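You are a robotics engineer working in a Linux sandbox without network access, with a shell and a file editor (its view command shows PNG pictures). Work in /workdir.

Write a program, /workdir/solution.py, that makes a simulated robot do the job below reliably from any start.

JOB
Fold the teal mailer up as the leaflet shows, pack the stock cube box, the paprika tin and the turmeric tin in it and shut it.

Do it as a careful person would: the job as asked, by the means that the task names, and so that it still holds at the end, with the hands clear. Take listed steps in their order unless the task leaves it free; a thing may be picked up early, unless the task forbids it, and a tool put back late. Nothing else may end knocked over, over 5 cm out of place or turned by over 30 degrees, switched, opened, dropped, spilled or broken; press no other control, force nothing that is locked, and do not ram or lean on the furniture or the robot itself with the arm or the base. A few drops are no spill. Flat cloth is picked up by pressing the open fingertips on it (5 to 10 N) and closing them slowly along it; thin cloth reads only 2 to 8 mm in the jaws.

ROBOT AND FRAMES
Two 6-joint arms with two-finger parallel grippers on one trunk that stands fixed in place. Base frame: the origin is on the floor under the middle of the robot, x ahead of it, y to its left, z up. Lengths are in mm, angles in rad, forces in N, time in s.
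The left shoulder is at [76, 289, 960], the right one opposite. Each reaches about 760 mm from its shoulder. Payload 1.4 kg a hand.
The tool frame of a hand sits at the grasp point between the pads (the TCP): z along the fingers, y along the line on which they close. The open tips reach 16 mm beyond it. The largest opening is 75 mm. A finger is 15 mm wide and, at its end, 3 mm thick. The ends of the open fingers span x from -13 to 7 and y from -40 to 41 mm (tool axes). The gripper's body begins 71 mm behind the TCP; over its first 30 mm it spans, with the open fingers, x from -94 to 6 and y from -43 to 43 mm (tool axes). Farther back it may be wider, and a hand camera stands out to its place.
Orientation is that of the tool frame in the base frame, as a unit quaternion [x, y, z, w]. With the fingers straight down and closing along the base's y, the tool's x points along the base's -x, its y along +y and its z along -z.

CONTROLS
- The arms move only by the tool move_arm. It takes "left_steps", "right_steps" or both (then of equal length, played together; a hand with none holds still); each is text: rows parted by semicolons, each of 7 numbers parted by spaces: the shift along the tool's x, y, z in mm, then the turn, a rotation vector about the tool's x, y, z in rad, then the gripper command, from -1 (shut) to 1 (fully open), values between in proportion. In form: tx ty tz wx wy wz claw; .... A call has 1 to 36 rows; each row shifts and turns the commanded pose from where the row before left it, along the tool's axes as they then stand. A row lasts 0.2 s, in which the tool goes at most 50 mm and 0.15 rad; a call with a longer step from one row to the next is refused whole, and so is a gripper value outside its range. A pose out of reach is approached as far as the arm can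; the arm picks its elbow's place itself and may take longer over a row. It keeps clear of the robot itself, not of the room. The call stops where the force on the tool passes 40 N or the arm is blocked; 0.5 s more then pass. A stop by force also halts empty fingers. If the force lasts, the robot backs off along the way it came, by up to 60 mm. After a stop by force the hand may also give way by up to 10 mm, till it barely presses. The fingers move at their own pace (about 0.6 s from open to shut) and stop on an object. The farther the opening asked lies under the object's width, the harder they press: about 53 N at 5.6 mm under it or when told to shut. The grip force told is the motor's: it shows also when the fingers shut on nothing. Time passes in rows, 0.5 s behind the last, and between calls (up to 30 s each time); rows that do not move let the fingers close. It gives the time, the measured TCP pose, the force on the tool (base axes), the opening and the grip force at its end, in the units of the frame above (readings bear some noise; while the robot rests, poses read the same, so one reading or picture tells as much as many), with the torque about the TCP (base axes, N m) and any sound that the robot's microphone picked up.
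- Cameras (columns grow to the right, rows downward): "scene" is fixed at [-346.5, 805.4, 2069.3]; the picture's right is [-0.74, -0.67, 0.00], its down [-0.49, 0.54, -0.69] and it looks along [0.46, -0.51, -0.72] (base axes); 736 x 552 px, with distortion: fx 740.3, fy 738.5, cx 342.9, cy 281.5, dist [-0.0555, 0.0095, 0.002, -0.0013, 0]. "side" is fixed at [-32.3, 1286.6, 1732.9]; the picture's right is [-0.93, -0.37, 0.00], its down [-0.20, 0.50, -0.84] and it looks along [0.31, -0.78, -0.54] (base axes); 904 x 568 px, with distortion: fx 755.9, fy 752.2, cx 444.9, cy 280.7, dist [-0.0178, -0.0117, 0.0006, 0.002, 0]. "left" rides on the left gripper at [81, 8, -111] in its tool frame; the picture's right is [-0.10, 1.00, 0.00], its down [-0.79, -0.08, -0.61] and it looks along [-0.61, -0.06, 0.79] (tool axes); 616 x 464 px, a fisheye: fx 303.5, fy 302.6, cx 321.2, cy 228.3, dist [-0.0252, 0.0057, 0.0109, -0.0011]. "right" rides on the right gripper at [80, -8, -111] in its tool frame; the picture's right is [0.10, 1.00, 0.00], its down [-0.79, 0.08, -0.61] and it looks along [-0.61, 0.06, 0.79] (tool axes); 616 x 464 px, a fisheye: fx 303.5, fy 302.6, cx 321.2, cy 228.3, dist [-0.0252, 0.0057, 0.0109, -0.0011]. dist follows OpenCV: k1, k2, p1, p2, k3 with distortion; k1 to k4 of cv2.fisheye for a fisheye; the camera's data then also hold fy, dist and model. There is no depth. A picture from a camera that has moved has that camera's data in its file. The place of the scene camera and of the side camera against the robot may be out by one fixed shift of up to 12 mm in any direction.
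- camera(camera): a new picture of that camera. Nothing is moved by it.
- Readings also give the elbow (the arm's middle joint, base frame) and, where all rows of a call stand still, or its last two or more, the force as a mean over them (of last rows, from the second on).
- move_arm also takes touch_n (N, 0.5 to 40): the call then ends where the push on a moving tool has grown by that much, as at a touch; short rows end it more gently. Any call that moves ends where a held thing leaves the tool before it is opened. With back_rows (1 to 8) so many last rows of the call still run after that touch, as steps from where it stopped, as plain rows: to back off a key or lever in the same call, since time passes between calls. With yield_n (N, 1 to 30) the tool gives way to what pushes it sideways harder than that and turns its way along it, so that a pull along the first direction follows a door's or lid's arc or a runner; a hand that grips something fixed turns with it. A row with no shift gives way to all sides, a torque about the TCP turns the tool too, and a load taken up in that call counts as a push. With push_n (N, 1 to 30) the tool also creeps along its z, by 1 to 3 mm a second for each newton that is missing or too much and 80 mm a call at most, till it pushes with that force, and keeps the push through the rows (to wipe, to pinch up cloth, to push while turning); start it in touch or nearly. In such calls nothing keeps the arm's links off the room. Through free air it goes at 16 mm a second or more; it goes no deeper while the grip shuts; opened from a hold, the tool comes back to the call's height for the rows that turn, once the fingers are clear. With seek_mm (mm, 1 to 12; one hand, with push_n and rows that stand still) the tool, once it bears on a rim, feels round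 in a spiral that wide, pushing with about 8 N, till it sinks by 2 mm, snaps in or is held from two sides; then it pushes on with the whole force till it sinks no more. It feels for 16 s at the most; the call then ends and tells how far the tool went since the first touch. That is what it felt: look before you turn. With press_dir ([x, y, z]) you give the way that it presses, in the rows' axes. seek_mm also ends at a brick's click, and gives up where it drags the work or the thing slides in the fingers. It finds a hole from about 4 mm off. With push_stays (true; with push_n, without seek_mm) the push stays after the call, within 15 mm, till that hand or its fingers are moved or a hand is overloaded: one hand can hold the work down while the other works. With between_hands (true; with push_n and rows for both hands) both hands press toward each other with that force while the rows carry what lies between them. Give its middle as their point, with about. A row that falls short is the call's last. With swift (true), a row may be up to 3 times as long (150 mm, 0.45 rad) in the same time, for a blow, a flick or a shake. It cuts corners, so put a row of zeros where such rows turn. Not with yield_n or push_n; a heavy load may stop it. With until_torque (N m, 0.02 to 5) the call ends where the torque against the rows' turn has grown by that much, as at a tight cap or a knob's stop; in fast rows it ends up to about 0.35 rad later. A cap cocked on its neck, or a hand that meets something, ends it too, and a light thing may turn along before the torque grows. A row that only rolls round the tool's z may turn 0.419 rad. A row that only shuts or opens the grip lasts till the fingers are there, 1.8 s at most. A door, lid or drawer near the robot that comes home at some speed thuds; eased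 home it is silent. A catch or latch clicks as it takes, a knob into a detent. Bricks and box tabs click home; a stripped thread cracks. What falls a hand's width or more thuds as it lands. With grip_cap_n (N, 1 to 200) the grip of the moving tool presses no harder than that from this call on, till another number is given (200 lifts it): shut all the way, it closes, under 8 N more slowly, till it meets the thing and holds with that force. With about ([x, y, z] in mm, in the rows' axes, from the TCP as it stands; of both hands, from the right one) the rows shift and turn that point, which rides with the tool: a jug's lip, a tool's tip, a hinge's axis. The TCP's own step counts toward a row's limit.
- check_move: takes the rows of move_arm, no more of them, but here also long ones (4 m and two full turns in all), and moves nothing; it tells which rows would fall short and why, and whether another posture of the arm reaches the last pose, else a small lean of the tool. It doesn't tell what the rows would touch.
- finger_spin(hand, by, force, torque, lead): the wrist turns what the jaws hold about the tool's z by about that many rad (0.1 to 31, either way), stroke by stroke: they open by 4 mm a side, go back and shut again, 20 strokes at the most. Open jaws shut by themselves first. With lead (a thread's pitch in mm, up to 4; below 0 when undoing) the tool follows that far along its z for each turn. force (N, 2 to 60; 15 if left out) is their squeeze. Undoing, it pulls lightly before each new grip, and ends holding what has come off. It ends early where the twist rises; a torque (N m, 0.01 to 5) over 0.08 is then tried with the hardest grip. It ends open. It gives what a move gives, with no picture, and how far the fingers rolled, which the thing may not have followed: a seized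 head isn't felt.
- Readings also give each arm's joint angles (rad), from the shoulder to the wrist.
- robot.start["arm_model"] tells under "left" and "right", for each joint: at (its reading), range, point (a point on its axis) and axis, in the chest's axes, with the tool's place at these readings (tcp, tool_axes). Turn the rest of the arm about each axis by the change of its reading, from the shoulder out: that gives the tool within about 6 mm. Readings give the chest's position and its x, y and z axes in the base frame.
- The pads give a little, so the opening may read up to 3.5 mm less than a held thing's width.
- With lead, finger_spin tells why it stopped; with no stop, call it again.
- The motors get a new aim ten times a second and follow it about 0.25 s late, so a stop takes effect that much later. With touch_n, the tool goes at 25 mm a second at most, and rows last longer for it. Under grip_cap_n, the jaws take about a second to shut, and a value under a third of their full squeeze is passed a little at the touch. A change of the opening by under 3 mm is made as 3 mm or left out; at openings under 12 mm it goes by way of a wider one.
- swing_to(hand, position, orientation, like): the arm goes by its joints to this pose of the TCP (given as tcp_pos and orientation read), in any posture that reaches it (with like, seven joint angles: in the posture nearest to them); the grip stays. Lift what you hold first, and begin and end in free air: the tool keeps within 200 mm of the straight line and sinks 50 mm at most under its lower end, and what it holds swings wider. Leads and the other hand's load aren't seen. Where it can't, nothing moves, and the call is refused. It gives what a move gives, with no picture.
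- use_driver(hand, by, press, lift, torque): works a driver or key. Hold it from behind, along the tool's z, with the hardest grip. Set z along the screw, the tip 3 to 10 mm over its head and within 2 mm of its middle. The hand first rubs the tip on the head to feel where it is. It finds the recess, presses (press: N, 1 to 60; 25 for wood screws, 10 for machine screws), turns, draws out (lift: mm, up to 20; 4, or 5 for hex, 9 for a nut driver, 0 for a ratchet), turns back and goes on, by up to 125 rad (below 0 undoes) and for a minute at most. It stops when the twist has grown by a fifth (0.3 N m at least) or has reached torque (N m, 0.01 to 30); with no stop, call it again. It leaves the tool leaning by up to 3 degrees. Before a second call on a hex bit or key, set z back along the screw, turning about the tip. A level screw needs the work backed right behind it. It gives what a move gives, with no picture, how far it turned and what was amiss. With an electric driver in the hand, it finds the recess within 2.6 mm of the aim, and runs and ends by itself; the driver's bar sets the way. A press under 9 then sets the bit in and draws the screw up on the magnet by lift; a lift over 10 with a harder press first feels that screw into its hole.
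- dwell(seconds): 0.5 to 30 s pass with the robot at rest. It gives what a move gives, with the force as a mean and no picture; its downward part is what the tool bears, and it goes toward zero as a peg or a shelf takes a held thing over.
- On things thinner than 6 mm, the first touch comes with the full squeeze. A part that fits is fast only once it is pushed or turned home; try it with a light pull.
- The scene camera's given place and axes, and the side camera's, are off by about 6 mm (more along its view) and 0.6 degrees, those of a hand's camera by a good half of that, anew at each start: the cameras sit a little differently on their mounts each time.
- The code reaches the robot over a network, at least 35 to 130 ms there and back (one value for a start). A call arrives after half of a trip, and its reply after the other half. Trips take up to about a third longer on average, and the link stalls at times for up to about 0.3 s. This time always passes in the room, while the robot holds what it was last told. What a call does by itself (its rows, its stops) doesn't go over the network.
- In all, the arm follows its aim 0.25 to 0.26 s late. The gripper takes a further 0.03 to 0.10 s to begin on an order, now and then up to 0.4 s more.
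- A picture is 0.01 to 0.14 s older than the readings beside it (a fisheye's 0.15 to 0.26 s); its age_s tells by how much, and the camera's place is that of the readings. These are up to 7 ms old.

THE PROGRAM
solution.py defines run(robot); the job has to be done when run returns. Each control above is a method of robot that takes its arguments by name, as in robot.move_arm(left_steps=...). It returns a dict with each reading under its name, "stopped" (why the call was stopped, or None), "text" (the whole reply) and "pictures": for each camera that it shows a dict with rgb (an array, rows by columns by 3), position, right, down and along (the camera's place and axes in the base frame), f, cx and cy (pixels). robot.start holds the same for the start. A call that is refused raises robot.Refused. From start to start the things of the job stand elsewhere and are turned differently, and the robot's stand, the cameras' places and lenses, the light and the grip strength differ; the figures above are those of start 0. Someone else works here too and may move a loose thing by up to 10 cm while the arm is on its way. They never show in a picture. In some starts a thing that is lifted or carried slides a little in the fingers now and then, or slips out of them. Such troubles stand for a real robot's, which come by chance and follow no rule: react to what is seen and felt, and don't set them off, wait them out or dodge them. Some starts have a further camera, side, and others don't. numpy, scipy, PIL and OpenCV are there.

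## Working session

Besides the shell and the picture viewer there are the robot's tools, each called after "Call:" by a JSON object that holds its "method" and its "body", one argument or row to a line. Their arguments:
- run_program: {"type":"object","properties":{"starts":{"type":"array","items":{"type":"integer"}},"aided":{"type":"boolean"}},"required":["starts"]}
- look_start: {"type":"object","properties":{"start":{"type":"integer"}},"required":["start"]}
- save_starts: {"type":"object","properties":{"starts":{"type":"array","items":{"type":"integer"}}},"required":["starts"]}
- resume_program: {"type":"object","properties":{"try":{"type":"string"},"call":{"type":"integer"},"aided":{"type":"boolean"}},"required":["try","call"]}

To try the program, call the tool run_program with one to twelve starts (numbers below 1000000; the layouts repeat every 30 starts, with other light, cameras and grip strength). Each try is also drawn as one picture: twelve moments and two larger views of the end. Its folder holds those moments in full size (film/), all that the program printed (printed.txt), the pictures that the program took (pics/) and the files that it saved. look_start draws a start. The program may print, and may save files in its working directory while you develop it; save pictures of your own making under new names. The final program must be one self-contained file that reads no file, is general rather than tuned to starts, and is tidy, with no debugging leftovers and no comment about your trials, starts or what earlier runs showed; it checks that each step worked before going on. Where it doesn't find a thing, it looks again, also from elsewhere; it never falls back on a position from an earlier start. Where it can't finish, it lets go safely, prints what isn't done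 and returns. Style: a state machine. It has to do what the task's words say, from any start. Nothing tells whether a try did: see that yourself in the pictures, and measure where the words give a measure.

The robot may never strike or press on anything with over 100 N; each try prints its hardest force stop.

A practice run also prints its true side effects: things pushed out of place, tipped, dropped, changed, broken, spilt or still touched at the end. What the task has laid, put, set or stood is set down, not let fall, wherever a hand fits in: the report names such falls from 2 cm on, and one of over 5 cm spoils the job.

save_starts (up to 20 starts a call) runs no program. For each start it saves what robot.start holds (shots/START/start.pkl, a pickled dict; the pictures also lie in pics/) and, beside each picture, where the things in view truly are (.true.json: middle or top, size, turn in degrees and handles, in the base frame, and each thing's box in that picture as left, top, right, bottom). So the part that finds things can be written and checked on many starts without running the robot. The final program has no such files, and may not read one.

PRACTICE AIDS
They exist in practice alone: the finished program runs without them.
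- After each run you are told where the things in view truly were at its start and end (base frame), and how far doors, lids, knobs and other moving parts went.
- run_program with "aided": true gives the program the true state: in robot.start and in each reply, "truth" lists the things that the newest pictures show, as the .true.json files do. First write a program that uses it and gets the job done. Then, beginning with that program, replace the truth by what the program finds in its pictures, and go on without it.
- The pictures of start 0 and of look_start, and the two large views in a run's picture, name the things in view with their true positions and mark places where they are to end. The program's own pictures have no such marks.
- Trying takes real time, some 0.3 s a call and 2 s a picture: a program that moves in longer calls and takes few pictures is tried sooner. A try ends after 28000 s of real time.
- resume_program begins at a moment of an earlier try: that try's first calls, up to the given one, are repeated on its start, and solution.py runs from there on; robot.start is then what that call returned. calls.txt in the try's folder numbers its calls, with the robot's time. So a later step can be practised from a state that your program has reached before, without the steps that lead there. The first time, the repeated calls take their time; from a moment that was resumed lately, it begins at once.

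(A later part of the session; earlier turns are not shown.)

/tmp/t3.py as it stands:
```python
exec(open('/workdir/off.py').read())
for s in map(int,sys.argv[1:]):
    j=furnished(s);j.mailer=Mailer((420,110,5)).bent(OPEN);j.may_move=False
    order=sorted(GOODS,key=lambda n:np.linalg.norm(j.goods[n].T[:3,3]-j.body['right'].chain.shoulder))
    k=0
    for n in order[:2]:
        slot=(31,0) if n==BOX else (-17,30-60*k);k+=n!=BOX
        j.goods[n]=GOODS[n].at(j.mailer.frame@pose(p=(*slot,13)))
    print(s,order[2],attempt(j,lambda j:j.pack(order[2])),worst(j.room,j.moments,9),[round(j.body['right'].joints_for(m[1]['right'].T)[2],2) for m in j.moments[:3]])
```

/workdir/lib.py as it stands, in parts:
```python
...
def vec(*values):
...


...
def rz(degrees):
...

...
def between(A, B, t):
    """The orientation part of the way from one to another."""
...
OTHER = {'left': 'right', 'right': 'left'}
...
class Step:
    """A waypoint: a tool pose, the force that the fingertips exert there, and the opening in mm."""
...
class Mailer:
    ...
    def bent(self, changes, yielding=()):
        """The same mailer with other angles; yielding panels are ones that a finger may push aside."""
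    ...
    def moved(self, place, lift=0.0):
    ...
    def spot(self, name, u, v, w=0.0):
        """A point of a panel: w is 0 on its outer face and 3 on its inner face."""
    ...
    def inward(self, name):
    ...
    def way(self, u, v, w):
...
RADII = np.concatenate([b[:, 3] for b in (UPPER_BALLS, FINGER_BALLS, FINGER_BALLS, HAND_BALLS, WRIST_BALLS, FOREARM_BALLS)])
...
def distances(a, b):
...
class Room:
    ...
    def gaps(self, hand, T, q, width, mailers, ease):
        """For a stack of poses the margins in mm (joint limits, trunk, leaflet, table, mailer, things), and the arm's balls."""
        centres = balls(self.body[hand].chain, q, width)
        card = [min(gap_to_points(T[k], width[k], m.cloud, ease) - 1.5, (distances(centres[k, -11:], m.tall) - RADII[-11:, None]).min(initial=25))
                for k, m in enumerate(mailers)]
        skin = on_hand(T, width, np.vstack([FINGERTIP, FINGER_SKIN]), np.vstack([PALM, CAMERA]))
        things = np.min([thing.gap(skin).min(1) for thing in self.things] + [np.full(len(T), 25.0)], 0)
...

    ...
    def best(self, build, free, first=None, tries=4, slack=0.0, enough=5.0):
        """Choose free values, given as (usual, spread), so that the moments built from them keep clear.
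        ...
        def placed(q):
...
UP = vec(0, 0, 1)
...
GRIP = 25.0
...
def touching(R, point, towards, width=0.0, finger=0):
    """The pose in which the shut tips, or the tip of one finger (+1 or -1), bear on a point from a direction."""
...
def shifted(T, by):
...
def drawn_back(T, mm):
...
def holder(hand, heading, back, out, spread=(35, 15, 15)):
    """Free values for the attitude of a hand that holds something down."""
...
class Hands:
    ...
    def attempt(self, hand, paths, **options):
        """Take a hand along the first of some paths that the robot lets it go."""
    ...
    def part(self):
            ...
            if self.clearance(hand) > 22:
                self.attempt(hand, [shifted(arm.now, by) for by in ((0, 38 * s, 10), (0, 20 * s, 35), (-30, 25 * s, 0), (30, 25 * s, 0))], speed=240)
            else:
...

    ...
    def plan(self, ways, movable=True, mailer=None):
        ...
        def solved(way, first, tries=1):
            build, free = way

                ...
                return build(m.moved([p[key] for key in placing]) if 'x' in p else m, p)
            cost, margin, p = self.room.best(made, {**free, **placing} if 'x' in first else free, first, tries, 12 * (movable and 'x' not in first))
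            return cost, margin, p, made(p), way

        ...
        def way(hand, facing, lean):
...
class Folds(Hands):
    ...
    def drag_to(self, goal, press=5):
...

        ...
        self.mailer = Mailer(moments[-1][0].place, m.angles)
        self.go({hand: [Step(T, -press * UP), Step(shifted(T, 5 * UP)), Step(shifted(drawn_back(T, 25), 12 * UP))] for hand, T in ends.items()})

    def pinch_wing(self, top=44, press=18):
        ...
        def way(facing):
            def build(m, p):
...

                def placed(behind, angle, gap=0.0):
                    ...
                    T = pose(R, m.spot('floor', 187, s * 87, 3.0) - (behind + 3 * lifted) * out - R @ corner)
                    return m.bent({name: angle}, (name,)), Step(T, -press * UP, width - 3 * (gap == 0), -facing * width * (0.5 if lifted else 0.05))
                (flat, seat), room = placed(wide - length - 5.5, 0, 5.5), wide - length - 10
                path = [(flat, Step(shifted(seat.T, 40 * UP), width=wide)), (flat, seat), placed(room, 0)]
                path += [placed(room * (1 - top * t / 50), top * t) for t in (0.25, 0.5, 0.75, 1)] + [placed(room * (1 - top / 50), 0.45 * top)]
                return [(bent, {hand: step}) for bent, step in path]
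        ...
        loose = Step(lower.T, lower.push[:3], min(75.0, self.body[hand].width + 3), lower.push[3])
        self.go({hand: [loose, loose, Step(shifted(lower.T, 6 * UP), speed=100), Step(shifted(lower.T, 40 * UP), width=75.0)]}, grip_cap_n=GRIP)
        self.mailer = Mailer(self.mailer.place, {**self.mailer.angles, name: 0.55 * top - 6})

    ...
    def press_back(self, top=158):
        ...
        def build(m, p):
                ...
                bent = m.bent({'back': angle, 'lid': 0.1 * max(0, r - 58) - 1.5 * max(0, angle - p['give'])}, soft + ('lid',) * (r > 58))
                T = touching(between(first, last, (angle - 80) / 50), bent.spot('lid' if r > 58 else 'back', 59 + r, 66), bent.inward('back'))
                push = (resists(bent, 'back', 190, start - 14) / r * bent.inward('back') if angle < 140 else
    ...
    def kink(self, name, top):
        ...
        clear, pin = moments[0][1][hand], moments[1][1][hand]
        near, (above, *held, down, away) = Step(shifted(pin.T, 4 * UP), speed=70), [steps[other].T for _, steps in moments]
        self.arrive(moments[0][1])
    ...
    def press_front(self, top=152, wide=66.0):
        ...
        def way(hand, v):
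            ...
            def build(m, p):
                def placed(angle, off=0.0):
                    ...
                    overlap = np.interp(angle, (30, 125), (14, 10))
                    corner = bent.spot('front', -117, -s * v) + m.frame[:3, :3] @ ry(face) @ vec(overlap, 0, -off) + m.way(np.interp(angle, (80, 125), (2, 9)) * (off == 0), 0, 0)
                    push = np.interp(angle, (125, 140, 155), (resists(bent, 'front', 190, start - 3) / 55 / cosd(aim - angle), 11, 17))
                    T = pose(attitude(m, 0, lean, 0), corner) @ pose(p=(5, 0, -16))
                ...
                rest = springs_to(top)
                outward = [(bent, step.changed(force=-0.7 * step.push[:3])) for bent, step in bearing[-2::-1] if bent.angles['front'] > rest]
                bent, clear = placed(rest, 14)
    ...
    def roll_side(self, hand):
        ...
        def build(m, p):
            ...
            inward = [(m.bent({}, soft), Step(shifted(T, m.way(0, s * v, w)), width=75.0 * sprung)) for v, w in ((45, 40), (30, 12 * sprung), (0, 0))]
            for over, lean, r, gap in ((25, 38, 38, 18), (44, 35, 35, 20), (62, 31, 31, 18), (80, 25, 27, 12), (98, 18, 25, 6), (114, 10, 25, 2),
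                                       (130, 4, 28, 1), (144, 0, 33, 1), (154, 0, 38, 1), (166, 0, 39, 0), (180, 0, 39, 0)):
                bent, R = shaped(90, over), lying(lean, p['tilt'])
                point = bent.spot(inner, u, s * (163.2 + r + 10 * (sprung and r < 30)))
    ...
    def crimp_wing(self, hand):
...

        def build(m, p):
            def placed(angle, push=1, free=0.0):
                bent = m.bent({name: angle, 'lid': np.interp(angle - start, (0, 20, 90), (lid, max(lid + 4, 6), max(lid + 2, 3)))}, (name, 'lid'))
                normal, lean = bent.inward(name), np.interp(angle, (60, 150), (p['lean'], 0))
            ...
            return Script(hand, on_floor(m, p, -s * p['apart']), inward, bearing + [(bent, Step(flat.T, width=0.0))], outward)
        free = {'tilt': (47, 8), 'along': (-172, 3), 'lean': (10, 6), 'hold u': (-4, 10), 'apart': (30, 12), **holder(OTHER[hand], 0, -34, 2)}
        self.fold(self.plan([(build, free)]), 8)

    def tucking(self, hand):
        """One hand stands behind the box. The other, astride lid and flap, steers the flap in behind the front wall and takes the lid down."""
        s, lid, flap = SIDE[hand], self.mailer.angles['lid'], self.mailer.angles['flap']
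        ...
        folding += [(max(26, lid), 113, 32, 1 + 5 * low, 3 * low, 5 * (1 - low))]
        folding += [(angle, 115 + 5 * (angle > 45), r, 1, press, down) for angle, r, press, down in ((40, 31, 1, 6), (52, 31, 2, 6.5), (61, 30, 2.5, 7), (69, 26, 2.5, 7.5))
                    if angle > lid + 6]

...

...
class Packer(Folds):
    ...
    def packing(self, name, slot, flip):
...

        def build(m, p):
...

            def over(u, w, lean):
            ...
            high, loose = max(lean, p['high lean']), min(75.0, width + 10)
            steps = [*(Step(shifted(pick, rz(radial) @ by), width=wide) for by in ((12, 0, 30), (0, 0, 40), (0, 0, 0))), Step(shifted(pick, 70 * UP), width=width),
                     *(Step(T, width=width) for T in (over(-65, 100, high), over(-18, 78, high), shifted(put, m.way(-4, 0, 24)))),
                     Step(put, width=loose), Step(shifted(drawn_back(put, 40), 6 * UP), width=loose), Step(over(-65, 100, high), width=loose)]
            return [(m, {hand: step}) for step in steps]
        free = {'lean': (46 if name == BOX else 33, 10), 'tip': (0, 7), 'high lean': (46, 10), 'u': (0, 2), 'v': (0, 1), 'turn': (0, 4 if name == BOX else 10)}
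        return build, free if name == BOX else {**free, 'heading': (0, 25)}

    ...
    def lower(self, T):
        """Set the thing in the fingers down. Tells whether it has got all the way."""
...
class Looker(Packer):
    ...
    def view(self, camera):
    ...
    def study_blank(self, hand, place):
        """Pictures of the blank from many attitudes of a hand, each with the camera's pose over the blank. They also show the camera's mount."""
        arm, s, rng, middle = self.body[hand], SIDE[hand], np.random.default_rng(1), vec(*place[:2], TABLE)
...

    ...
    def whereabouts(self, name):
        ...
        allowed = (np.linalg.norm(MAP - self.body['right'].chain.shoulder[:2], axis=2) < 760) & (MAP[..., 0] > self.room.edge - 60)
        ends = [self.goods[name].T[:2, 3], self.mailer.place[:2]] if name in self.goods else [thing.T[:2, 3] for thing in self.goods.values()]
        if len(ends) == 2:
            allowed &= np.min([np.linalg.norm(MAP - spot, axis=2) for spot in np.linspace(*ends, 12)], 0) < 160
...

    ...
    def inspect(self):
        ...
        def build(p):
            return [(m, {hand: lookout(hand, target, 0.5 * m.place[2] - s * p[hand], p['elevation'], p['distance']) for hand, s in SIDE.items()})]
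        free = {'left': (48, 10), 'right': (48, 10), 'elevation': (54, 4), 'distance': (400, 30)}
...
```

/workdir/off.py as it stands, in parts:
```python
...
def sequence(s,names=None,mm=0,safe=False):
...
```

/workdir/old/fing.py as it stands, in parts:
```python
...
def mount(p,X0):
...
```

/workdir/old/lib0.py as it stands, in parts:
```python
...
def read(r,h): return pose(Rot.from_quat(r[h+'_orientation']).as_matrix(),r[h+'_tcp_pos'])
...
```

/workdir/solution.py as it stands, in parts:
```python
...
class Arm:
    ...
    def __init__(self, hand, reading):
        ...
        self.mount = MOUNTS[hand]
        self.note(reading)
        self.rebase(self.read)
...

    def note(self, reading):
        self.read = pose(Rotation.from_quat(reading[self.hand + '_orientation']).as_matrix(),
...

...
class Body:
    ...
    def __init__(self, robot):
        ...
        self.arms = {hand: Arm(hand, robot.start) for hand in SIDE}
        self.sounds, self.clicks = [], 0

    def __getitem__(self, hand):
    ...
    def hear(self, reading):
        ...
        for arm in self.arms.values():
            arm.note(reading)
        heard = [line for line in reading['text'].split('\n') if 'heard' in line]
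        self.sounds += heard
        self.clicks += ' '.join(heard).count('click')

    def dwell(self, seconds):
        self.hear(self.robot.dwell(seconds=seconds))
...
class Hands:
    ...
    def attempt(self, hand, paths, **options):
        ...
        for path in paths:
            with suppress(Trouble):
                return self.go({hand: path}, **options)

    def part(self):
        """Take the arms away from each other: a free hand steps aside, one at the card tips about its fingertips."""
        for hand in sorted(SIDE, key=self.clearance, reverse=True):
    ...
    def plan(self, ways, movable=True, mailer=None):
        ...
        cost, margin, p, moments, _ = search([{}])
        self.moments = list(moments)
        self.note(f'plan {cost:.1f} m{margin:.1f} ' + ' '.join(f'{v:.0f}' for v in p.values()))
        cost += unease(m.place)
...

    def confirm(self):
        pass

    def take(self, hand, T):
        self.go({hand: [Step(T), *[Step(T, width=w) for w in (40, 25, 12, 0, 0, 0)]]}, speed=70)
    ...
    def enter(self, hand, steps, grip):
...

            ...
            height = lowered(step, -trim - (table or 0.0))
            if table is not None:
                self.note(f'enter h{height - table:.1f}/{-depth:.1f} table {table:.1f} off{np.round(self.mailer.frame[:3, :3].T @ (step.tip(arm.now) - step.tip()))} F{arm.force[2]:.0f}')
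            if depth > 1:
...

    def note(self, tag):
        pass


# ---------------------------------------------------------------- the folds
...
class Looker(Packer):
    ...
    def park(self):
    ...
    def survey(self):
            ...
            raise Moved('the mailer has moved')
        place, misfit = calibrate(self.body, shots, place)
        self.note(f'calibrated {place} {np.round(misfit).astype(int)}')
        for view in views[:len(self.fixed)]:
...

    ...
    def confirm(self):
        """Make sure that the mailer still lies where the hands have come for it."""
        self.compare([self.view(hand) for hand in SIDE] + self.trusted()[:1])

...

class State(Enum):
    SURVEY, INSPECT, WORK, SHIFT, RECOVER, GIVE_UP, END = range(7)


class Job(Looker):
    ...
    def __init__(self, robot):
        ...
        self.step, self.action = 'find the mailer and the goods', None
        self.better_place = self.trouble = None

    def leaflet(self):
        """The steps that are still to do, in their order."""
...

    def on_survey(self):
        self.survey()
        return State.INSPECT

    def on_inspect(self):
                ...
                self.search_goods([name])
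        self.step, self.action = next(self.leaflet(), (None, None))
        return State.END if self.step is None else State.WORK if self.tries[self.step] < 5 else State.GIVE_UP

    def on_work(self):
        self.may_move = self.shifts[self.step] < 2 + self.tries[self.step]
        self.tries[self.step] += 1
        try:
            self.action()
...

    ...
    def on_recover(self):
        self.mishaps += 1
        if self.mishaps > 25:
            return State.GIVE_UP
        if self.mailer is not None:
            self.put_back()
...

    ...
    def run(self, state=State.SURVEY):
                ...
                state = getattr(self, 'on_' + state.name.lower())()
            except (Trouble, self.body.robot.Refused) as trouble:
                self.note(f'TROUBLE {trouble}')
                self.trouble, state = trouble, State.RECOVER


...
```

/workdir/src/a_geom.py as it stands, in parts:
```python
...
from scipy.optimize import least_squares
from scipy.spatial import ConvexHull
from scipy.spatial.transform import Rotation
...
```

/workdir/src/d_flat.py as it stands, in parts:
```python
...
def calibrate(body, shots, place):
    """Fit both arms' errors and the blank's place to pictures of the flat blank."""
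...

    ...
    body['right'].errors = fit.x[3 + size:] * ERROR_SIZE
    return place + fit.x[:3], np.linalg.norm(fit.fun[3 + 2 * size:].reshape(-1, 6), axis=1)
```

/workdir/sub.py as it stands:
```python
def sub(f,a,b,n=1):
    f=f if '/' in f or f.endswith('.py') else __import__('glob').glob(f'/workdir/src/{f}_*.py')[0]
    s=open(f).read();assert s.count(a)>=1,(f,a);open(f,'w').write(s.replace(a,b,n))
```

```bash
cd /workdir; cat src/k_judge.py; cat e.py
```

```text
# ---------------------------------------------------------------- seeing the mailer

NAMES = list(PANELS)
PARENTS = [NAMES.index(panel[0] or 'floor') for panel in PANELS.values()]
HINGES = np.array([panel[1] for panel in PANELS.values()])
LINEAGE = np.eye(len(NAMES), dtype=bool)
for child, parent in enumerate(PARENTS):
    LINEAGE[child] |= LINEAGE[parent]


def panel_map():
    """Which panel covers each square millimetre of the flat blank, with a narrow margin round it."""
    image = np.zeros((512, 512), np.uint8)
    for k, (_, _, outline) in enumerate(PANELS.values()):
        cv2.fillPoly(image, [np.int32(np.round(outline[:, ::-1] + (256, 160)))], k + 1)
    return np.where(image > 0, image, cv2.dilate(image, None)).astype(int) - 1


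PANEL_MAP = panel_map()


def panel_at(u, v):
    return PANEL_MAP[np.clip(u + 160.5, 0, 511).astype(int), np.clip(v + 256.5, 0, 511).astype(int)]


def panel_edges(spacing=6.0):
    """Points round all panels: their panel, place and direction, and the crease that they lie on (0 on a cut edge)."""
    found = []
    for k, (_, _, outline) in enumerate(PANELS.values()):
        for a, b in zip(outline, np.roll(outline, -1, 0)):
            count, along = round(np.linalg.norm(b - a) / spacing), unit(b - a)
            for point in a + (np.arange(count)[:, None] + 0.5) / max(count, 1) * (b - a):
                beyond = panel_at(*(point + 2.2 * vec(-along[1], along[0])))
                crease = k if beyond == PARENTS[k] != k else beyond if beyond > 0 and PARENTS[beyond] == k else 0
                if 'top' not in NAMES[k]:
                    found.append((k, (*point, 1.5), (*along, 0), crease))
    return [np.array(column) for column in zip(*found)]


EDGE_PANEL, EDGE_POINT, EDGE_ALONG, EDGE_CREASE = panel_edges()
RIMS = [np.insert(rim(outline, 50)[0], 2, 1.5, 1) for _, _, outline in PANELS.values()]
CHAINS = [{'back': 9, 'lid': 12}, {'lid': 9, 'flap': 18}] + [{f'{hand} outer': 12, f'{hand} top': 27, f'{hand} inner': 30} for hand in SIDE]
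SCANNED = {'front': (-5, 125), 'back': (-5, 125), 'lid': (-40, 95), 'flap': (-20, 125), 'ear': (-60, 125),
           'outer': (0, 91), 'top': (0, 100), 'inner': (0, 110), 'wing': (-30, 130)}


def state_of(mailer):
    """The mailer as one row of numbers: x, y, yaw, and then the angles of all panels but the floor."""
    return np.r_[mailer.place, [mailer.angles[name] for name in NAMES[1:]]]


def mailer_of(state):
    return Mailer(state[:3], dict(zip(NAMES, (0.0, *state[3:]))))


def panel_poses(states):
    """For a stack of states the poses that take each panel from the flat blank to the room."""
    turns = np.tile(np.eye(4), (len(states), len(NAMES), 1, 1))
    turns[..., :3, :3] = Rotation.from_rotvec(np.radians(states[:, 2:, None] * np.where(
        np.arange(len(NAMES))[:, None], (0, -1, 0), (0, 0, 1))).reshape(-1, 3)).as_matrix().reshape(turns[..., :3, :3].shape)
    poses = HINGES @ turns @ np.linalg.inv(HINGES)
    poses[:, 0, :3, 3] = np.c_[states[:, :2], np.full(len(states), TABLE)]
    for k in range(1, len(NAMES)):
        poses[:, k] = poses[:, PARENTS[k]] @ poses[:, k]
    return poses


class Sighting:
    """The edges of the mailer's panels as one camera would see them, for a stack of states."""

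    def __init__(self, view, camera, states, poses, chosen=slice(None)):
        self.view, self.panel = view, EDGE_PANEL[chosen]
        back = np.linalg.inv(poses)
        eye = back[..., :3, :3] @ camera[:3, 3] + back[..., :3, 3]
        R, ray = poses[:, self.panel, :3], eye[:, self.panel] - EDGE_POINT[chosen]
        face, crease = np.sign(ray[..., 2]), EDGE_CREASE[chosen]
        self.points = np.einsum('hnij,nj->hni', R[..., :3], EDGE_POINT[chosen]) + R[..., 3] + 1.5 * face[..., None] * R[..., 2]
        self.pixels = view.project(self.points, camera)
        tangent = view.project(self.points + np.einsum('hnij,nj->hni', R[..., :3], EDGE_ALONG[chosen]), camera) - self.pixels
        length = np.linalg.norm(tangent, axis=-1) + 1e-9
        self.normals = tangent[..., ::-1] * (1, -1) * (face / length)[..., None]
        local = carry(back, self.points[:, None]) - (0, 0, 1.5)
        depth = local[..., 2] / (local[..., 2] - eye[..., None, 2] + 1.5)
        behind = (depth > 0) & (depth < 1) & (np.abs(local[..., 2]) > 0.6)
        behind &= panel_at(*(local[..., k] + depth * (eye[..., None, k] - local[..., k]) for k in (0, 1))) == np.arange(len(NAMES))[:, None]
        sharp = (crease == 0) | (states[:, 2 + crease] * face < -35)
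        slant = np.abs(ray[..., 2]) / np.linalg.norm(ray, axis=-1)
        self.weights = np.minimum(length, 0.8) * np.clip(10 * slant - 0.7, 0, 1) * (sharp & ~behind.any(1))

    def evidence(self, offsets, gap):
        """At offsets along the outward normals: how much like the border of a teal face the picture is, whether it is teal inside, and whether it is in plain view."""
        spots = np.float32(self.pixels[..., None, :] + np.r_[offsets - gap, offsets + gap][:, None] * self.normals[..., None, :])
        values = np.concatenate([cv2.remap(self.view.features, part, None, cv2.INTER_LINEAR) for part in spots.reshape(len(spots), -1, 2 * len(offsets), 2)])
        inside, outside = np.split(np.moveaxis(values.reshape(*spots.shape[:-1], 3), -1, 0), 2, -1)
        strength = np.hypot(np.maximum(0, inside[0] - outside[0]), inside[1] - outside[1])
        return strength, np.clip(10 * inside[0] - 2, 0, 1), np.minimum(inside[2], outside[2]) > 0.5

    def support(self, doubt=0.4):
        strength, teal, plain = self.evidence(np.arange(-1.5, 1.6, 0.75), 1.5)
        best = (teal * strength).max(-1) / 0.13
        return self.weights * plain.all(-1) * (best ** 2 / (1 + best ** 2) - doubt - 0.6 * (1 - teal.max(-1)))

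    def offsets(self, reach):
        """How far outward the nearest clear edge lies from each point, and how sure it is."""
        steps = np.linspace(-reach, reach, 8 + int(3 * reach) | 1)
        strength, teal, plain = (part[0] for part in self.evidence(steps, 1.25))
        strength = strength * (0.25 + 0.75 * teal)
        peak = (strength > np.roll(strength, 1, 1)) & (strength >= np.roll(strength, -1, 1)) & (np.abs(steps) < reach) & plain
        sure = peak * teal * strength ** 2 / (0.15 ** 2 + strength ** 2) * np.exp(-(steps / reach) ** 2)
        return steps[sure.argmax(1)], sure.max(1) * self.weights[0]


class Fit:
    """The mailer's state fitted to some pictures, beginning with an expected one. Each picture's camera may be a little off."""

    def __init__(self, views, expected, fixed=()):
        self.views, self.expected, self.state = views, state_of(expected), state_of(expected)
        self.free = [name for name in NAMES[1:] if name not in fixed]
        self.slips = np.zeros((len(views), 6))

    @property
    def middle(self):
        return vec(*self.state[:2], TABLE)

    def cameras(self):
        middle = pose(p=self.middle)
        return [(view, middle @ inverse(nudge(slip)) @ inverse(middle) @ view.pose) for view, slip in zip(self.views, self.slips)]

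    def sightings(self, states, chosen=slice(None)):
        poses = panel_poses(states)
        return [Sighting(view, camera, states, poses, chosen) for view, camera in self.cameras()]

    def coverage(self, states, moving=LINEAGE[:, 0]):
        """For a stack of states that differ in some panels: how much more teal than not their silhouettes cover."""
        poses, total = panel_poses(states), np.zeros(len(states))
        for view, camera in self.cameras():
            rims = [np.int32(8 * view.project(carry(poses[:, k], points), camera)) for k, points in enumerate(RIMS)]
            still = np.zeros(view.votes.shape, np.uint8)
            for k in np.flatnonzero(~moving):
                cv2.fillPoly(still, rims[k][:1], 1, shift=4)
            for n in range(len(states)):
                mask = still.copy()
                for k in np.flatnonzero(moving):
                    cv2.fillPoly(mask, rims[k][n:n + 1], 1, shift=4)
                total[n] += cv2.mean(view.votes, mask)[0] * cv2.countNonZero(mask)
        return total / 15

    def score(self, states, moving=LINEAGE[:, 0]):
        edges = sum(each.support(0.55).sum(1) for each in self.sightings(states, np.flatnonzero(moving[EDGE_PANEL])))
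        return edges + self.coverage(states, moving)

    def worth(self):
        return self.score(self.state[None])[0]

    def share(self):
        """The evidence for the state's edges as a share of the most that there could be."""
        seen = self.sightings(self.state[None])
        most = sum(0.6 * (each.weights * each.evidence(np.zeros(1), 3)[2][..., 0]).sum() for each in seen)
        return sum(each.support().sum() for each in seen) / (most + 1)

    def slide(self):
        """Search for the place at which the silhouette fits best."""
        rng = np.random.default_rng(0)
        for scale in (50, 30, 18, 11, 7, 4, 2):
            states = np.tile(self.state, (25, 1))
            states[1:, :3] += scale * rng.normal(size=(24, 3)) * (1, 1, 0.35)
            self.state = states[self.coverage(states).argmax()]

    def scan(self, steps):
        """Try all angles of some creases, each in its own steps. Gives by how much they have changed."""
        creases = np.array([NAMES.index(name) for name in steps])
        before = self.state[2 + creases]
        angles = np.array([before, *product(*(np.arange(*SCANNED[name.split()[-1]], step) for name, step in steps.items()))])
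        states = np.tile(self.state, (len(angles), 1))
        states[:, 2 + creases] = angles
        surprise = np.log1p(((angles - self.expected[2 + creases]) / 6) ** 2).sum(1)
        self.state = states[np.argmax(self.score(states, LINEAGE[:, creases].any(1)) - surprise)]
        return np.abs(self.state[2 + creases] - before).max()

    def polish(self, reaches, give=8.0):
        """Draw the model's edges on to the nearest ones in the pictures."""
        size = len(self.state)
        loose = np.r_[100, 100, 30, np.where(np.isin(NAMES[1:], self.free), give, 0) + 0.01,
                      np.concatenate([(1.5, 1.5, 1, 0.006, 0.006, 0.004) if view.fisheye else (2, 2, 2, 0.015, 0.015, 0.006) for view in self.views])]
        start = np.r_[self.state, np.zeros(self.slips.size)]
        for reach in reaches:
            hinges, rows, sides = panel_poses(self.state[None])[0] @ HINGES, [], []
            axes = np.radians(np.r_[[UP], -hinges[1:, :3, 1]])
            for k, seen in enumerate(self.sightings(self.state[None])):
                offset, sure = seen.offsets(reach)
                used = sure > 0.02
                points, normals = seen.points[0, used], seen.normals[0, used]
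                slope = ((seen.view.project(points + np.eye(3)[:, None]) - seen.view.project(points)) * normals).sum(-1).T
                J = np.zeros((len(points), len(loose)))
                J[:, :2] = slope[:, :2]
                J[:, 2:size] = (np.cross(axes, points[:, None] - hinges[:, :3, 3]) * slope[:, None]).sum(-1) * LINEAGE[seen.panel[used]]
                J[:, size + 6 * k:size + 6 * k + 6] = np.c_[slope, np.cross(points - self.middle, slope)]
                rows.append(J)
                sides.append((offset[used], sure[used]))
            J, (offset, sure), step = np.vstack(rows), np.hstack(sides), np.zeros(len(loose))
            now = np.r_[self.state, self.slips.ravel()]
            for scale in (reach, reach / 2, reach / 3, reach / 3):
                weighed = J.T * sure / (1 + ((offset - J @ step) / scale) ** 2) / (0.5 * reach) ** 2
                step = np.linalg.solve(weighed @ J + np.diag(loose ** -2.0), weighed @ offset + (start - now) / loose ** 2)
            self.state, self.slips = (now + step)[:size], (now + step)[size:].reshape(-1, 6)
            self.state[3:] = np.clip(self.state[3:], *np.transpose([SCANNED[name.split()[-1]] for name in NAMES[1:]]))

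    def settle(self, widely=False):
        for steps in CHAINS * widely:
            if set(steps) <= set(self.free):
                self.scan(steps)
        self.polish((10, 6, 4))
        for _ in range(3):
            changes = [self.scan({name: 2 if name in ('back', 'lid') else 3}) for name in self.free]
            self.polish((4, 3))
            if max(changes) < 8:
                break
        return self


def recognised(views, guesses, known):
    """The fit that some pictures bear out best. The search begins with the likeliest of some guesses, and widens."""
    fits = [Fit(views, guess, known) for guess in guesses * 2]
    for fit in fits[len(guesses):]:
        fit.slide()
    for fit in fits:
        fit.polish((12, 8, 5, 3), 0.0)
    found = []
    for fit in sorted(fits, key=Fit.worth, reverse=True):
        found += [copy(fit).settle(), copy(fit).settle(True)]
        if max(found, key=Fit.worth).share() > 0.55:
            break
    return max(found, key=Fit.worth)
def run(robot):
    j=Dev(Counted(robot))
    try: j.run()
    except Exception:
        import traceback;print(traceback.format_exc()[-900:])
    j.report()
```

```bash
cd /workdir; cat > /tmp/p1.py <<'EOF'
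exec(open('/workdir/sub.py').read())
s=open('/workdir/src/a_geom.py').read()
open('/workdir/src/a_geom.py','w').write('''"""Folds the teal mailer up as its leaflet shows, packs the three goods in it and shuts it.

The flat blank serves as the target on which both arms and all cameras are calibrated. From then on a state machine
(Job, at the end) fits a hinged model of the mailer to new pictures, picks the leaflet's first step that is not done,
plans it clear of everything, carries it out and looks again. Lengths are in mm and forces in N; joint angles are in
rad and all other angles in degrees.
"""
'''+s)
sub('a','from scipy.spatial import ConvexHull','from scipy.spatial import ConvexHull, QhullError')
s=open('/workdir/src/d_flat.py').read()
open('/workdir/src/d_flat.py','w').write('\n\n# ---------------------------------------------------------------- the flat blank\n\n'+s.lstrip('\n'))
sub('d','return place + fit.x[:3], np.linalg.norm(fit.fun[3 + 2 * size:].reshape(-1, 6), axis=1)','return place + fit.x[:3]')
sub('l',"place, misfit = calibrate(self.body, shots, place)\n        self.note(f'calibrated {place} {np.round(misfit).astype(int)}')","place = calibrate(self.body, shots, place)\n        self.note(f'calibrated {place}')")
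sub('c','''        self.sounds, self.clicks = [], 0
''','''        self.clicks = 0
        self.sounds = []  #dev
''')
sub('c','''        heard = [line for line in reading['text'].split('\\n') if 'heard' in line]
        self.sounds += heard
        self.clicks += ' '.join(heard).count('click')
''','''        self.clicks += sum(line.count('click') for line in reading['text'].split('\\n') if 'heard' in line)
        self.sounds += [line for line in reading['text'].split('\\n') if 'heard' in line]  #dev
''')
sub('c','def note(self, reading)','def take_in(self, reading)')
sub('c','self.note(reading)','self.take_in(reading)')
sub('c','arm.note(reading)','arm.take_in(reading)')
sub('g','self.moments = list(moments)\n','self.moments = list(moments)  #dev\n')
sub('g',"            if table is not None:\n                self.note(","            if table is not None:  #dev\n                self.note(")
sub('g','''

    def note(self, tag):
        pass''','''
  #dev
    def note(self, tag):  #dev
        pass  #dev''')
sub('g','''    def confirm(self):
        pass
''','''    def confirm(self):
        """Make sure that the mailer still lies where the hands have come for it."""
        raise NotImplementedError
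''')
sub('l','''        """Make sure that the mailer still lies where the hands have come for it."""
''','')
sub('m','''        self.better_place = self.trouble = None
''','''        self.better_place = self.trouble = None
        self.troubles = (Trouble, robot.Refused, ValueError, QhullError, cv2.error)
''')
sub('m','''        self.step, self.action = next(self.leaflet(), (None, None))
        return State.END if self.step is None else State.WORK if self.tries[self.step] < 5 else State.GIVE_UP
''','''        self.step, self.action = next(self.leaflet(), (None, None))
        if self.step is None:
            print('Done: the mailer is folded, packed and shut.')
            return State.END
        return State.WORK if self.tries[self.step] < MOST_TRIES else State.GIVE_UP
''')
sub('m','''        self.tries[self.step] += 1
        try:''','''        if self.tries[self.step]:
            print(f'Once more: {self.step}.')
        self.tries[self.step] += 1
        try:''')
sub('m','''        self.mishaps += 1
        if self.mishaps > 25:
            return State.GIVE_UP
        if self.mailer is not None:''','''        if self.mailer is not None:''')
sub('m','''        with suppress(Trouble):
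            self.park()
        print(f'Not done: {self.step}, and all that follows it. Last trouble: {self.trouble or "the step had no effect"}.')
        return State.END
''','''        for letting_go in (self.on_recover, self.park):
            with suppress(*self.troubles):
                letting_go()
        steps = [step for step, _ in self.leaflet()] if self.room.board else [self.step, 'fold, pack and shut the mailer']
        print(f'Not done: {"; ".join(steps)}.')
        return State.END
''')
sub('m','''            except (Trouble, self.body.robot.Refused) as trouble:
                self.note(f'TROUBLE {trouble}')
                self.trouble, state = trouble, State.RECOVER''','''            except self.troubles as trouble:
                self.note(f'TROUBLE {trouble}')
                print(f'Trouble ({self.step}): {str(trouble)[:100]}.')
                self.trouble, self.mishaps = trouble, self.mishaps + 1
                state = State.RECOVER if self.mishaps < MOST_MISHAPS else State.GIVE_UP''')
sub('m','''class State(Enum):''','''MOST_TRIES, MOST_MISHAPS = 5, 20


class State(Enum):''')
sub('m','''    def on_survey(self):
''','''    def on_survey(self):
''')
EOF
python3 /tmp/p1.py; cat > final.py <<'EOF'
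import glob,re,sys
t=''.join(open(f).read() for f in sorted(glob.glob('/workdir/src/[a-y]_*.py')))
L=[l for l in t.split('\n') if not l.endswith('#dev') and not re.match(r"\s*self\.note\(f?'",l)]
t=re.sub(r'\n{4,}','\n\n\n','\n'.join(L)).rstrip('\n')+'\n'
compile(t,'s','exec');open(sys.argv[1] if sys.argv[1:] else '/workdir/solution.py','w').write(t)
for i,l in enumerate(t.split('\n'),1):
    if len(l)>140 or 'note(' in l: print(i,len(l),l.strip()[:110])
import ast
tree=ast.parse(t);words=re.findall(r'\w+',t);from collections import Counter;C=Counter(words)
names={n.name for n in ast.walk(tree) if isinstance(n,(ast.FunctionDef,ast.ClassDef))}|{n.id for n in ast.walk(tree) if isinstance(n,ast.Name) and isinstance(n.ctx,ast.Store)}|{n.attr for n in ast.walk(tree) if isinstance(n,ast.Attribute) and isinstance(n.ctx,ast.Store)}|{a.name.split('.')[0] for n in ast.walk(tree) if isinstance(n,(ast.Import,ast.ImportFrom)) for a in n.names}
print('once:',[n for n in names if C[n]==1 and not n.startswith(('on_','__'))])
for f in ast.walk(tree):
    if isinstance(f,ast.FunctionDef):
        st={n.id for n in ast.walk(f) if isinstance(n,ast.Name) and isinstance(n.ctx,ast.Store)}|{a.arg for a in f.args.args};ld={n.id for n in ast.walk(f) if isinstance(n,ast.Name) and isinstance(n.ctx,ast.Load)}
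        if st-ld-{'_','self'}: print('unused',f.name,st-ld-{'_','self'})
print(t.count('\n'),'lines')
EOF
python3 final.py /tmp/final.py
```

```text
532 141 (125, 101), (135, 114), (150, 126), (167, 136), (207, 136), (224, 88), (232, 88), (232, 83), (265, 83), (277, 
878 146 card = [min(gap_to_points(T[k], width[k], m.cloud, ease) - 1.5, (distances(centres[k, -11:], m.tall) - RADII[-
1125 143 return [m.moved(m.place + t * (goal - m.place) + 4 * t * (1 - t) * vec(p['bow x'], p['bow y'], 0), lift) for t
1196 149 self.attempt(hand, [shifted(arm.now, by) for by in ((0, 38 * s, 10), (0, 20 * s, 35), (-30, 25 * s, 0), (30, 2
1226 148 cost, margin, p = self.room.best(made, {**free, **placing} if 'x' in first else free, first, tries, 12 * (mova
1432 144 self.go({hand: [Step(T, -press * UP), Step(shifted(T, 5 * UP)), Step(shifted(drawn_back(T, 25), 12 * UP))] for
1451 148 return m.bent({name: angle}, (name,)), Step(T, -press * UP, width - 3 * (gap == 0), -facing * width * (0.5 if 
1454 144 path += [placed(room * (1 - top * t / 50), top * t) for t in (0.25, 0.5, 0.75, 1)] + [placed(room * (1 - top /
1471 144 self.go({hand: [loose, loose, Step(shifted(lower.T, 6 * UP), speed=100), Step(shifted(lower.T, 40 * UP), width
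1518 142 T = touching(between(first, last, (angle - 80) / 50), bent.spot('lid' if r > 58 else 'back', 59 + r, 66), bent
1582 178 corner = bent.spot('front', -117, -s * v) + m.frame[:3, :3] @ ry(face) @ vec(overlap, 0, -off) + m.way(np.inte
1590 141 outward = [(bent, step.changed(force=-0.7 * step.push[:3])) for bent, step in bearing[-2::-1] if bent.angles['
1649 150 inward = [(m.bent({}, soft), Step(shifted(T, m.way(0, s * v, w)), width=75.0 * sprung)) for v, w in ((45, 40),
1650 145 for over, lean, r, gap in ((25, 38, 38, 18), (44, 35, 35, 20), (62, 31, 31, 18), (80, 25, 27, 12), (98, 18, 25
1722 146 bent = m.bent({name: angle, 'lid': np.interp(angle - start, (0, 20, 90), (lid, max(lid + 4, 6), max(lid + 2, 3
1732 142 free = {'tilt': (47, 8), 'along': (-172, 3), 'lean': (10, 6), 'hold u': (-4, 10), 'apart': (30, 12), **holder(
1736 143 """One hand stands behind the box. The other, astride lid and flap, steers the flap in behind the front wall a
1742 172 folding += [(angle, 115 + 5 * (angle > 45), r, 1, press, down) for angle, r, press, down in ((40, 31, 1, 6), (
1759 147 return Script(hand, holding(m, p, 68, s * p['along'], 0.0), inward, path, outward, snag=(-7, -4, m.way(6, 0, 0
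1885 163 steps = [*(Step(shifted(pick, rz(radial) @ by), width=wide) for by in ((12, 0, 30), (0, 0, 40), (0, 0, 0))), S
1887 142 Step(put, width=loose), Step(shifted(drawn_back(put, 40), 6 * UP), width=loose), Step(over(-65, 100, high), wi
1889 159 free = {'lean': (46 if name == BOX else 33, 10), 'tip': (0, 7), 'high lean': (46, 10), 'u': (0, 2), 'v': (0, 1
2075 167 """At offsets along the outward normals: how much like the border of a teal face the picture is, whether it is
2077 157 values = np.concatenate([cv2.remap(self.view.features, part, None, cv2.INTER_LINEAR) for part in spots.reshape
2168 150 np.concatenate([(1.5, 1.5, 1, 0.006, 0.006, 0.004) if view.fisheye else (2, 2, 2, 0.015, 0.015, 0.006) for vie
2282 145 """Pictures of the blank from many attitudes of a hand, each with the camera's pose over the blank. They also 
2336 142 ends = [self.goods[name].T[:2, 3], self.mailer.place[:2]] if name in self.goods else [thing.T[:2, 3] for thing
2380 146 return [(m, {hand: lookout(hand, target, 0.5 * m.place[2] - s * p[hand], p['elevation'], p['distance']) for ha
once: ['numpy']
unused kink {'above'}
2534 lines
```

```bash
cd /workdir; cat > /tmp/p1.py <<'EOF'
exec(open('/workdir/sub.py').read())
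sub('d',"(232, 88), (232, 83), (265, 83)","(232, 88), (232, 83),\n                (265, 83)")
sub('f',"m.cloud, ease) - 1.5, (distances(centres[k, -11:], m.tall) - RADII[-11:, None]).min(initial=25))\n                for k, m in enumerate(mailers)]","m.cloud, ease) - 1.5,\n                    (distances(centres[k, -11:], m.tall) - RADII[-11:, None]).min(initial=25)) for k, m in enumerate(mailers)]")
sub('g',"    return [m.moved(m.place + t * (goal - m.place) + 4 * t * (1 - t) * vec(p['bow x'], p['bow y'], 0), lift) for","    bow = vec(p['bow x'], p['bow y'], 0)\n    return [m.moved(m.place + t * (goal - m.place) + 4 * t * (1 - t) * bow, lift) for")
sub('g',"                self.attempt(hand, [shifted(arm.now, by) for by in ((0, 38 * s, 10), (0, 20 * s, 35), (-30, 25 * s, 0), (30, 25 * s, 0))], speed=240)","                asides = (0, 38 * s, 10), (0, 20 * s, 35), (-30, 25 * s, 0), (30, 25 * s, 0)\n                self.attempt(hand, [shifted(arm.now, by) for by in asides], speed=240)")
sub('g',"            cost, margin, p = self.room.best(made, {**free, **placing} if 'x' in first else free, first, tries, 12 * (movable and 'x' not in first))","            values, slack = ({**free, **placing}, 0) if 'x' in first else (free, 12 * movable)\n            cost, margin, p = self.room.best(made, values, first, tries, slack)")
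sub('h',"Step(shifted(drawn_back(T, 25), 12 * UP))] for hand, T in ends.items()})","Step(shifted(drawn_back(T, 25), 12 * UP))]\n                 for hand, T in ends.items()})")
sub('h',"                    return m.bent({name: angle}, (name,)), Step(T, -press * UP, width - 3 * (gap == 0), -facing * width * (0.5 if lifted else 0.05))","                    offset = -facing * width * (0.5 if lifted else 0.05)\n                    return m.bent({name: angle}, (name,)), Step(T, -press * UP, width - 3 * (gap == 0), offset)")
sub('h',"for t in (0.25, 0.5, 0.75, 1)] + [placed(room * (1 - top / 50), 0.45 * top)]","for t in (0.25, 0.5, 0.75, 1)]\n                path += [placed(room * (1 - top / 50), 0.45 * top)]")
sub('h',"        self.go({hand: [loose, loose, Step(shifted(lower.T, 6 * UP), speed=100), Step(shifted(lower.T, 40 * UP), width=75.0)]}, grip_cap_n=GRIP)","        away = [Step(shifted(lower.T, 6 * UP), speed=100), Step(shifted(lower.T, 40 * UP), width=75.0)]\n        self.go({hand: [loose, loose, *away]}, grip_cap_n=GRIP)")
sub('h',"                T = touching(between(first, last, (angle - 80) / 50), bent.spot('lid' if r > 58 else 'back', 59 + r, 66), bent.inward('back'))","                point = bent.spot('lid' if r > 58 else 'back', 59 + r, 66)\n                T = touching(between(first, last, (angle - 80) / 50), point, bent.inward('back'))")
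sub('h'," + m.way(np.interp(angle, (80, 125), (2, 9)) * (off == 0), 0, 0)\n","\n                    corner += m.way(np.interp(angle, (80, 125), (2, 9)) * (off == 0), 0, 0)\n")
sub('h',"force=-0.7 * step.push[:3])) for bent, step in bearing[-2::-1] if bent.angles['front'] > rest]","force=-0.7 * step.push[:3])) for bent, step in bearing[-2::-1]\n                           if bent.angles['front'] > rest]")
sub('h',"width=75.0 * sprung)) for v, w in ((45, 40),","width=75.0 * sprung))\n                      for v, w in ((45, 40),")
sub('h',"(98, 18, 25, 6), (114, 10, 25, 2),\n                                       (130, 4, 28, 1), (144, 0, 33, 1), (154, 0, 38, 1), (166, 0, 39, 0), (180, 0, 39, 0)):","(98, 18, 25, 6),\n                                       (114, 10, 25, 2), (130, 4, 28, 1), (144, 0, 33, 1), (154, 0, 38, 1), (166, 0, 39, 0),\n                                       (180, 0, 39, 0)):")
sub('h',"                bent = m.bent({name: angle, 'lid': np.interp(angle - start, (0, 20, 90), (lid, max(lid + 4, 6), max(lid + 2, 3)))}, (name, 'lid'))","                nod = np.interp(angle - start, (0, 20, 90), (lid, max(lid + 4, 6), max(lid + 2, 3)))\n                bent = m.bent({name: angle, 'lid': nod}, (name, 'lid'))")
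sub('h',"'apart': (30, 12), **holder(OTHER[hand], 0, -34, 2)}","'apart': (30, 12),\n                **holder(OTHER[hand], 0, -34, 2)}")
sub('h',"The other, astride lid and flap, steers the flap in behind the front wall and takes the lid down.","The other, astride lid and flap, steers the flap in behind the front wall and shuts the lid.")
sub('h',"r, 1, press, down) for angle, r, press, down in ((40, 31, 1, 6), (52, 31, 2, 6.5), (61, 30, 2.5, 7), (69, 26, 2.5, 7.5))\n                    if angle > lid + 6]","r, 1, press, down) for angle, r, press, down in\n                    ((40, 31, 1, 6), (52, 31, 2, 6.5), (61, 30, 2.5, 7), (69, 26, 2.5, 7.5)) if angle > lid + 6]")
sub('h',"inward, path, outward, snag=(-7,","inward, path, outward,\n                          snag=(-7,")
sub('h',"near, (above, *held, down, away) =","near, (_, *held, down, away) =")
sub('j',"            steps = [*(Step(shifted(pick, rz(radial) @ by), width=wide) for by in ((12, 0, 30), (0, 0, 40), (0, 0, 0))), Step(shifted(pick, 70 * UP), width=width),\n                     *(Step(T, width=width) for T in (over(-65, 100, high), over(-18, 78, high), shifted(put, m.way(-4, 0, 24)))),\n                     Step(put, width=loose), Step(shifted(drawn_back(put, 40), 6 * UP), width=loose), Step(over(-65, 100, high), width=loose)]\n            return [(m, {hand: step}) for step in steps]\n",
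"""            coming = [shifted(pick, rz(radial) @ by) for by in ((12, 0, 30), (0, 0, 40), (0, 0, 0))]
            carrying = [shifted(pick, 70 * UP), over(-65, 100, high), over(-18, 78, high), shifted(put, m.way(-4, 0, 24))]
            leaving = [put, shifted(drawn_back(put, 40), 6 * UP), over(-65, 100, high)]
            return [(m, {hand: Step(T, width=opening)}) for poses, opening in ((coming, wide), (carrying, width), (leaving, loose))
                    for T in poses]
""")
sub('j',"'v': (0, 1), 'turn'","'v': (0, 1),\n                'turn'")
sub('k',"how much like the border of a teal face the picture is, whether it is teal inside, and whether it is in plain view.","how much like the border of a teal face the picture is,\n        whether it is teal inside, and whether it is in plain view.")
sub('k',"cv2.INTER_LINEAR) for part in spots","cv2.INTER_LINEAR)\n                                 for part in spots")
sub('k',"(2, 2, 2, 0.015, 0.015, 0.006) for view","(2, 2, 2, 0.015, 0.015, 0.006)\n                                      for view")
sub('l',"each with the camera's pose over the blank. They also show the camera's mount.","each with the camera's pose over it. They also show the camera's mount.")
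sub('l',"        ends = [self.goods[name].T[:2, 3], self.mailer.place[:2]] if name in self.goods else [thing.T[:2, 3] for thing in self.goods.values()]\n","        spots = {key: thing.T[:2, 3] for key, thing in self.goods.items()}\n        ends = [spots[name], self.mailer.place[:2]] if name in spots else list(spots.values())\n")
sub('l',"p['elevation'], p['distance']) for hand","p['elevation'], p['distance'])\n                         for hand")
EOF
python3 /tmp/p1.py; python3 final.py; cat src/[a-y]_*.py > lib.py; python3 /tmp/t3.py 9 15; cat > /tmp/t4.py <<'EOF'
exec(open('/workdir/off.py').read())
sequence(0)
EOF
timeout 400 python3 /tmp/t4.py; tail -125 solution.py | head -20
```

```text
once: ['numpy']
2557 lines
   plan 9.9 m-1.2 49 -10 47 1 0 1 1
9 turmeric tin ok r:joint=2@0 r:card=-1@7 r:things=3@2 [np.float64(0.52), np.float64(0.75), np.float64(0.77)]
   plan 2.9 m1.8 49 -2 46 0 0 -1
15 stock cube box ok r:joint=2@0 r:table=8@7 r:card=7@6 r:things=3@2 [np.float64(0.51), np.float64(0.74), np.float64(0.77)]
L0 e300 f733 [433. 108. -13.] pinch:2 back:2 setB:6 kinkF:0 front:2 eLB:4 eLF:1 [eRB:10>[405 46  5] c0] eRB:2 eRF:7 kinkR:0 rollR:10() flatten:5 kinkL:0 [rollL:23>[ 381 -112 -16] c0] rollL:9(arms=-1@22) flap:0 wingR:4 wingL:7 tuck:4 lid:0 73s
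        fit.polish((10, 6, 4, 3))
        if fit.share() < 0.25 or np.linalg.norm((fit.state - fit.expected)[:3] * (1, 1, 1.5)) > 6:
            raise Moved('the mailer has moved')


# ---------------------------------------------------------------- the job

MOST_TRIES, MOST_MISHAPS = 5, 20


class State(Enum):
    SURVEY, INSPECT, WORK, SHIFT, RECOVER, GIVE_UP, END = range(7)


class Job(Looker):
    """A state machine: look, do the leaflet's first step that is not done yet, and look again."""

    def __init__(self, robot):
        super().__init__(Body(robot))
        self.tries, self.shifts, self.mishaps = Counter(), Counter(), 0
```

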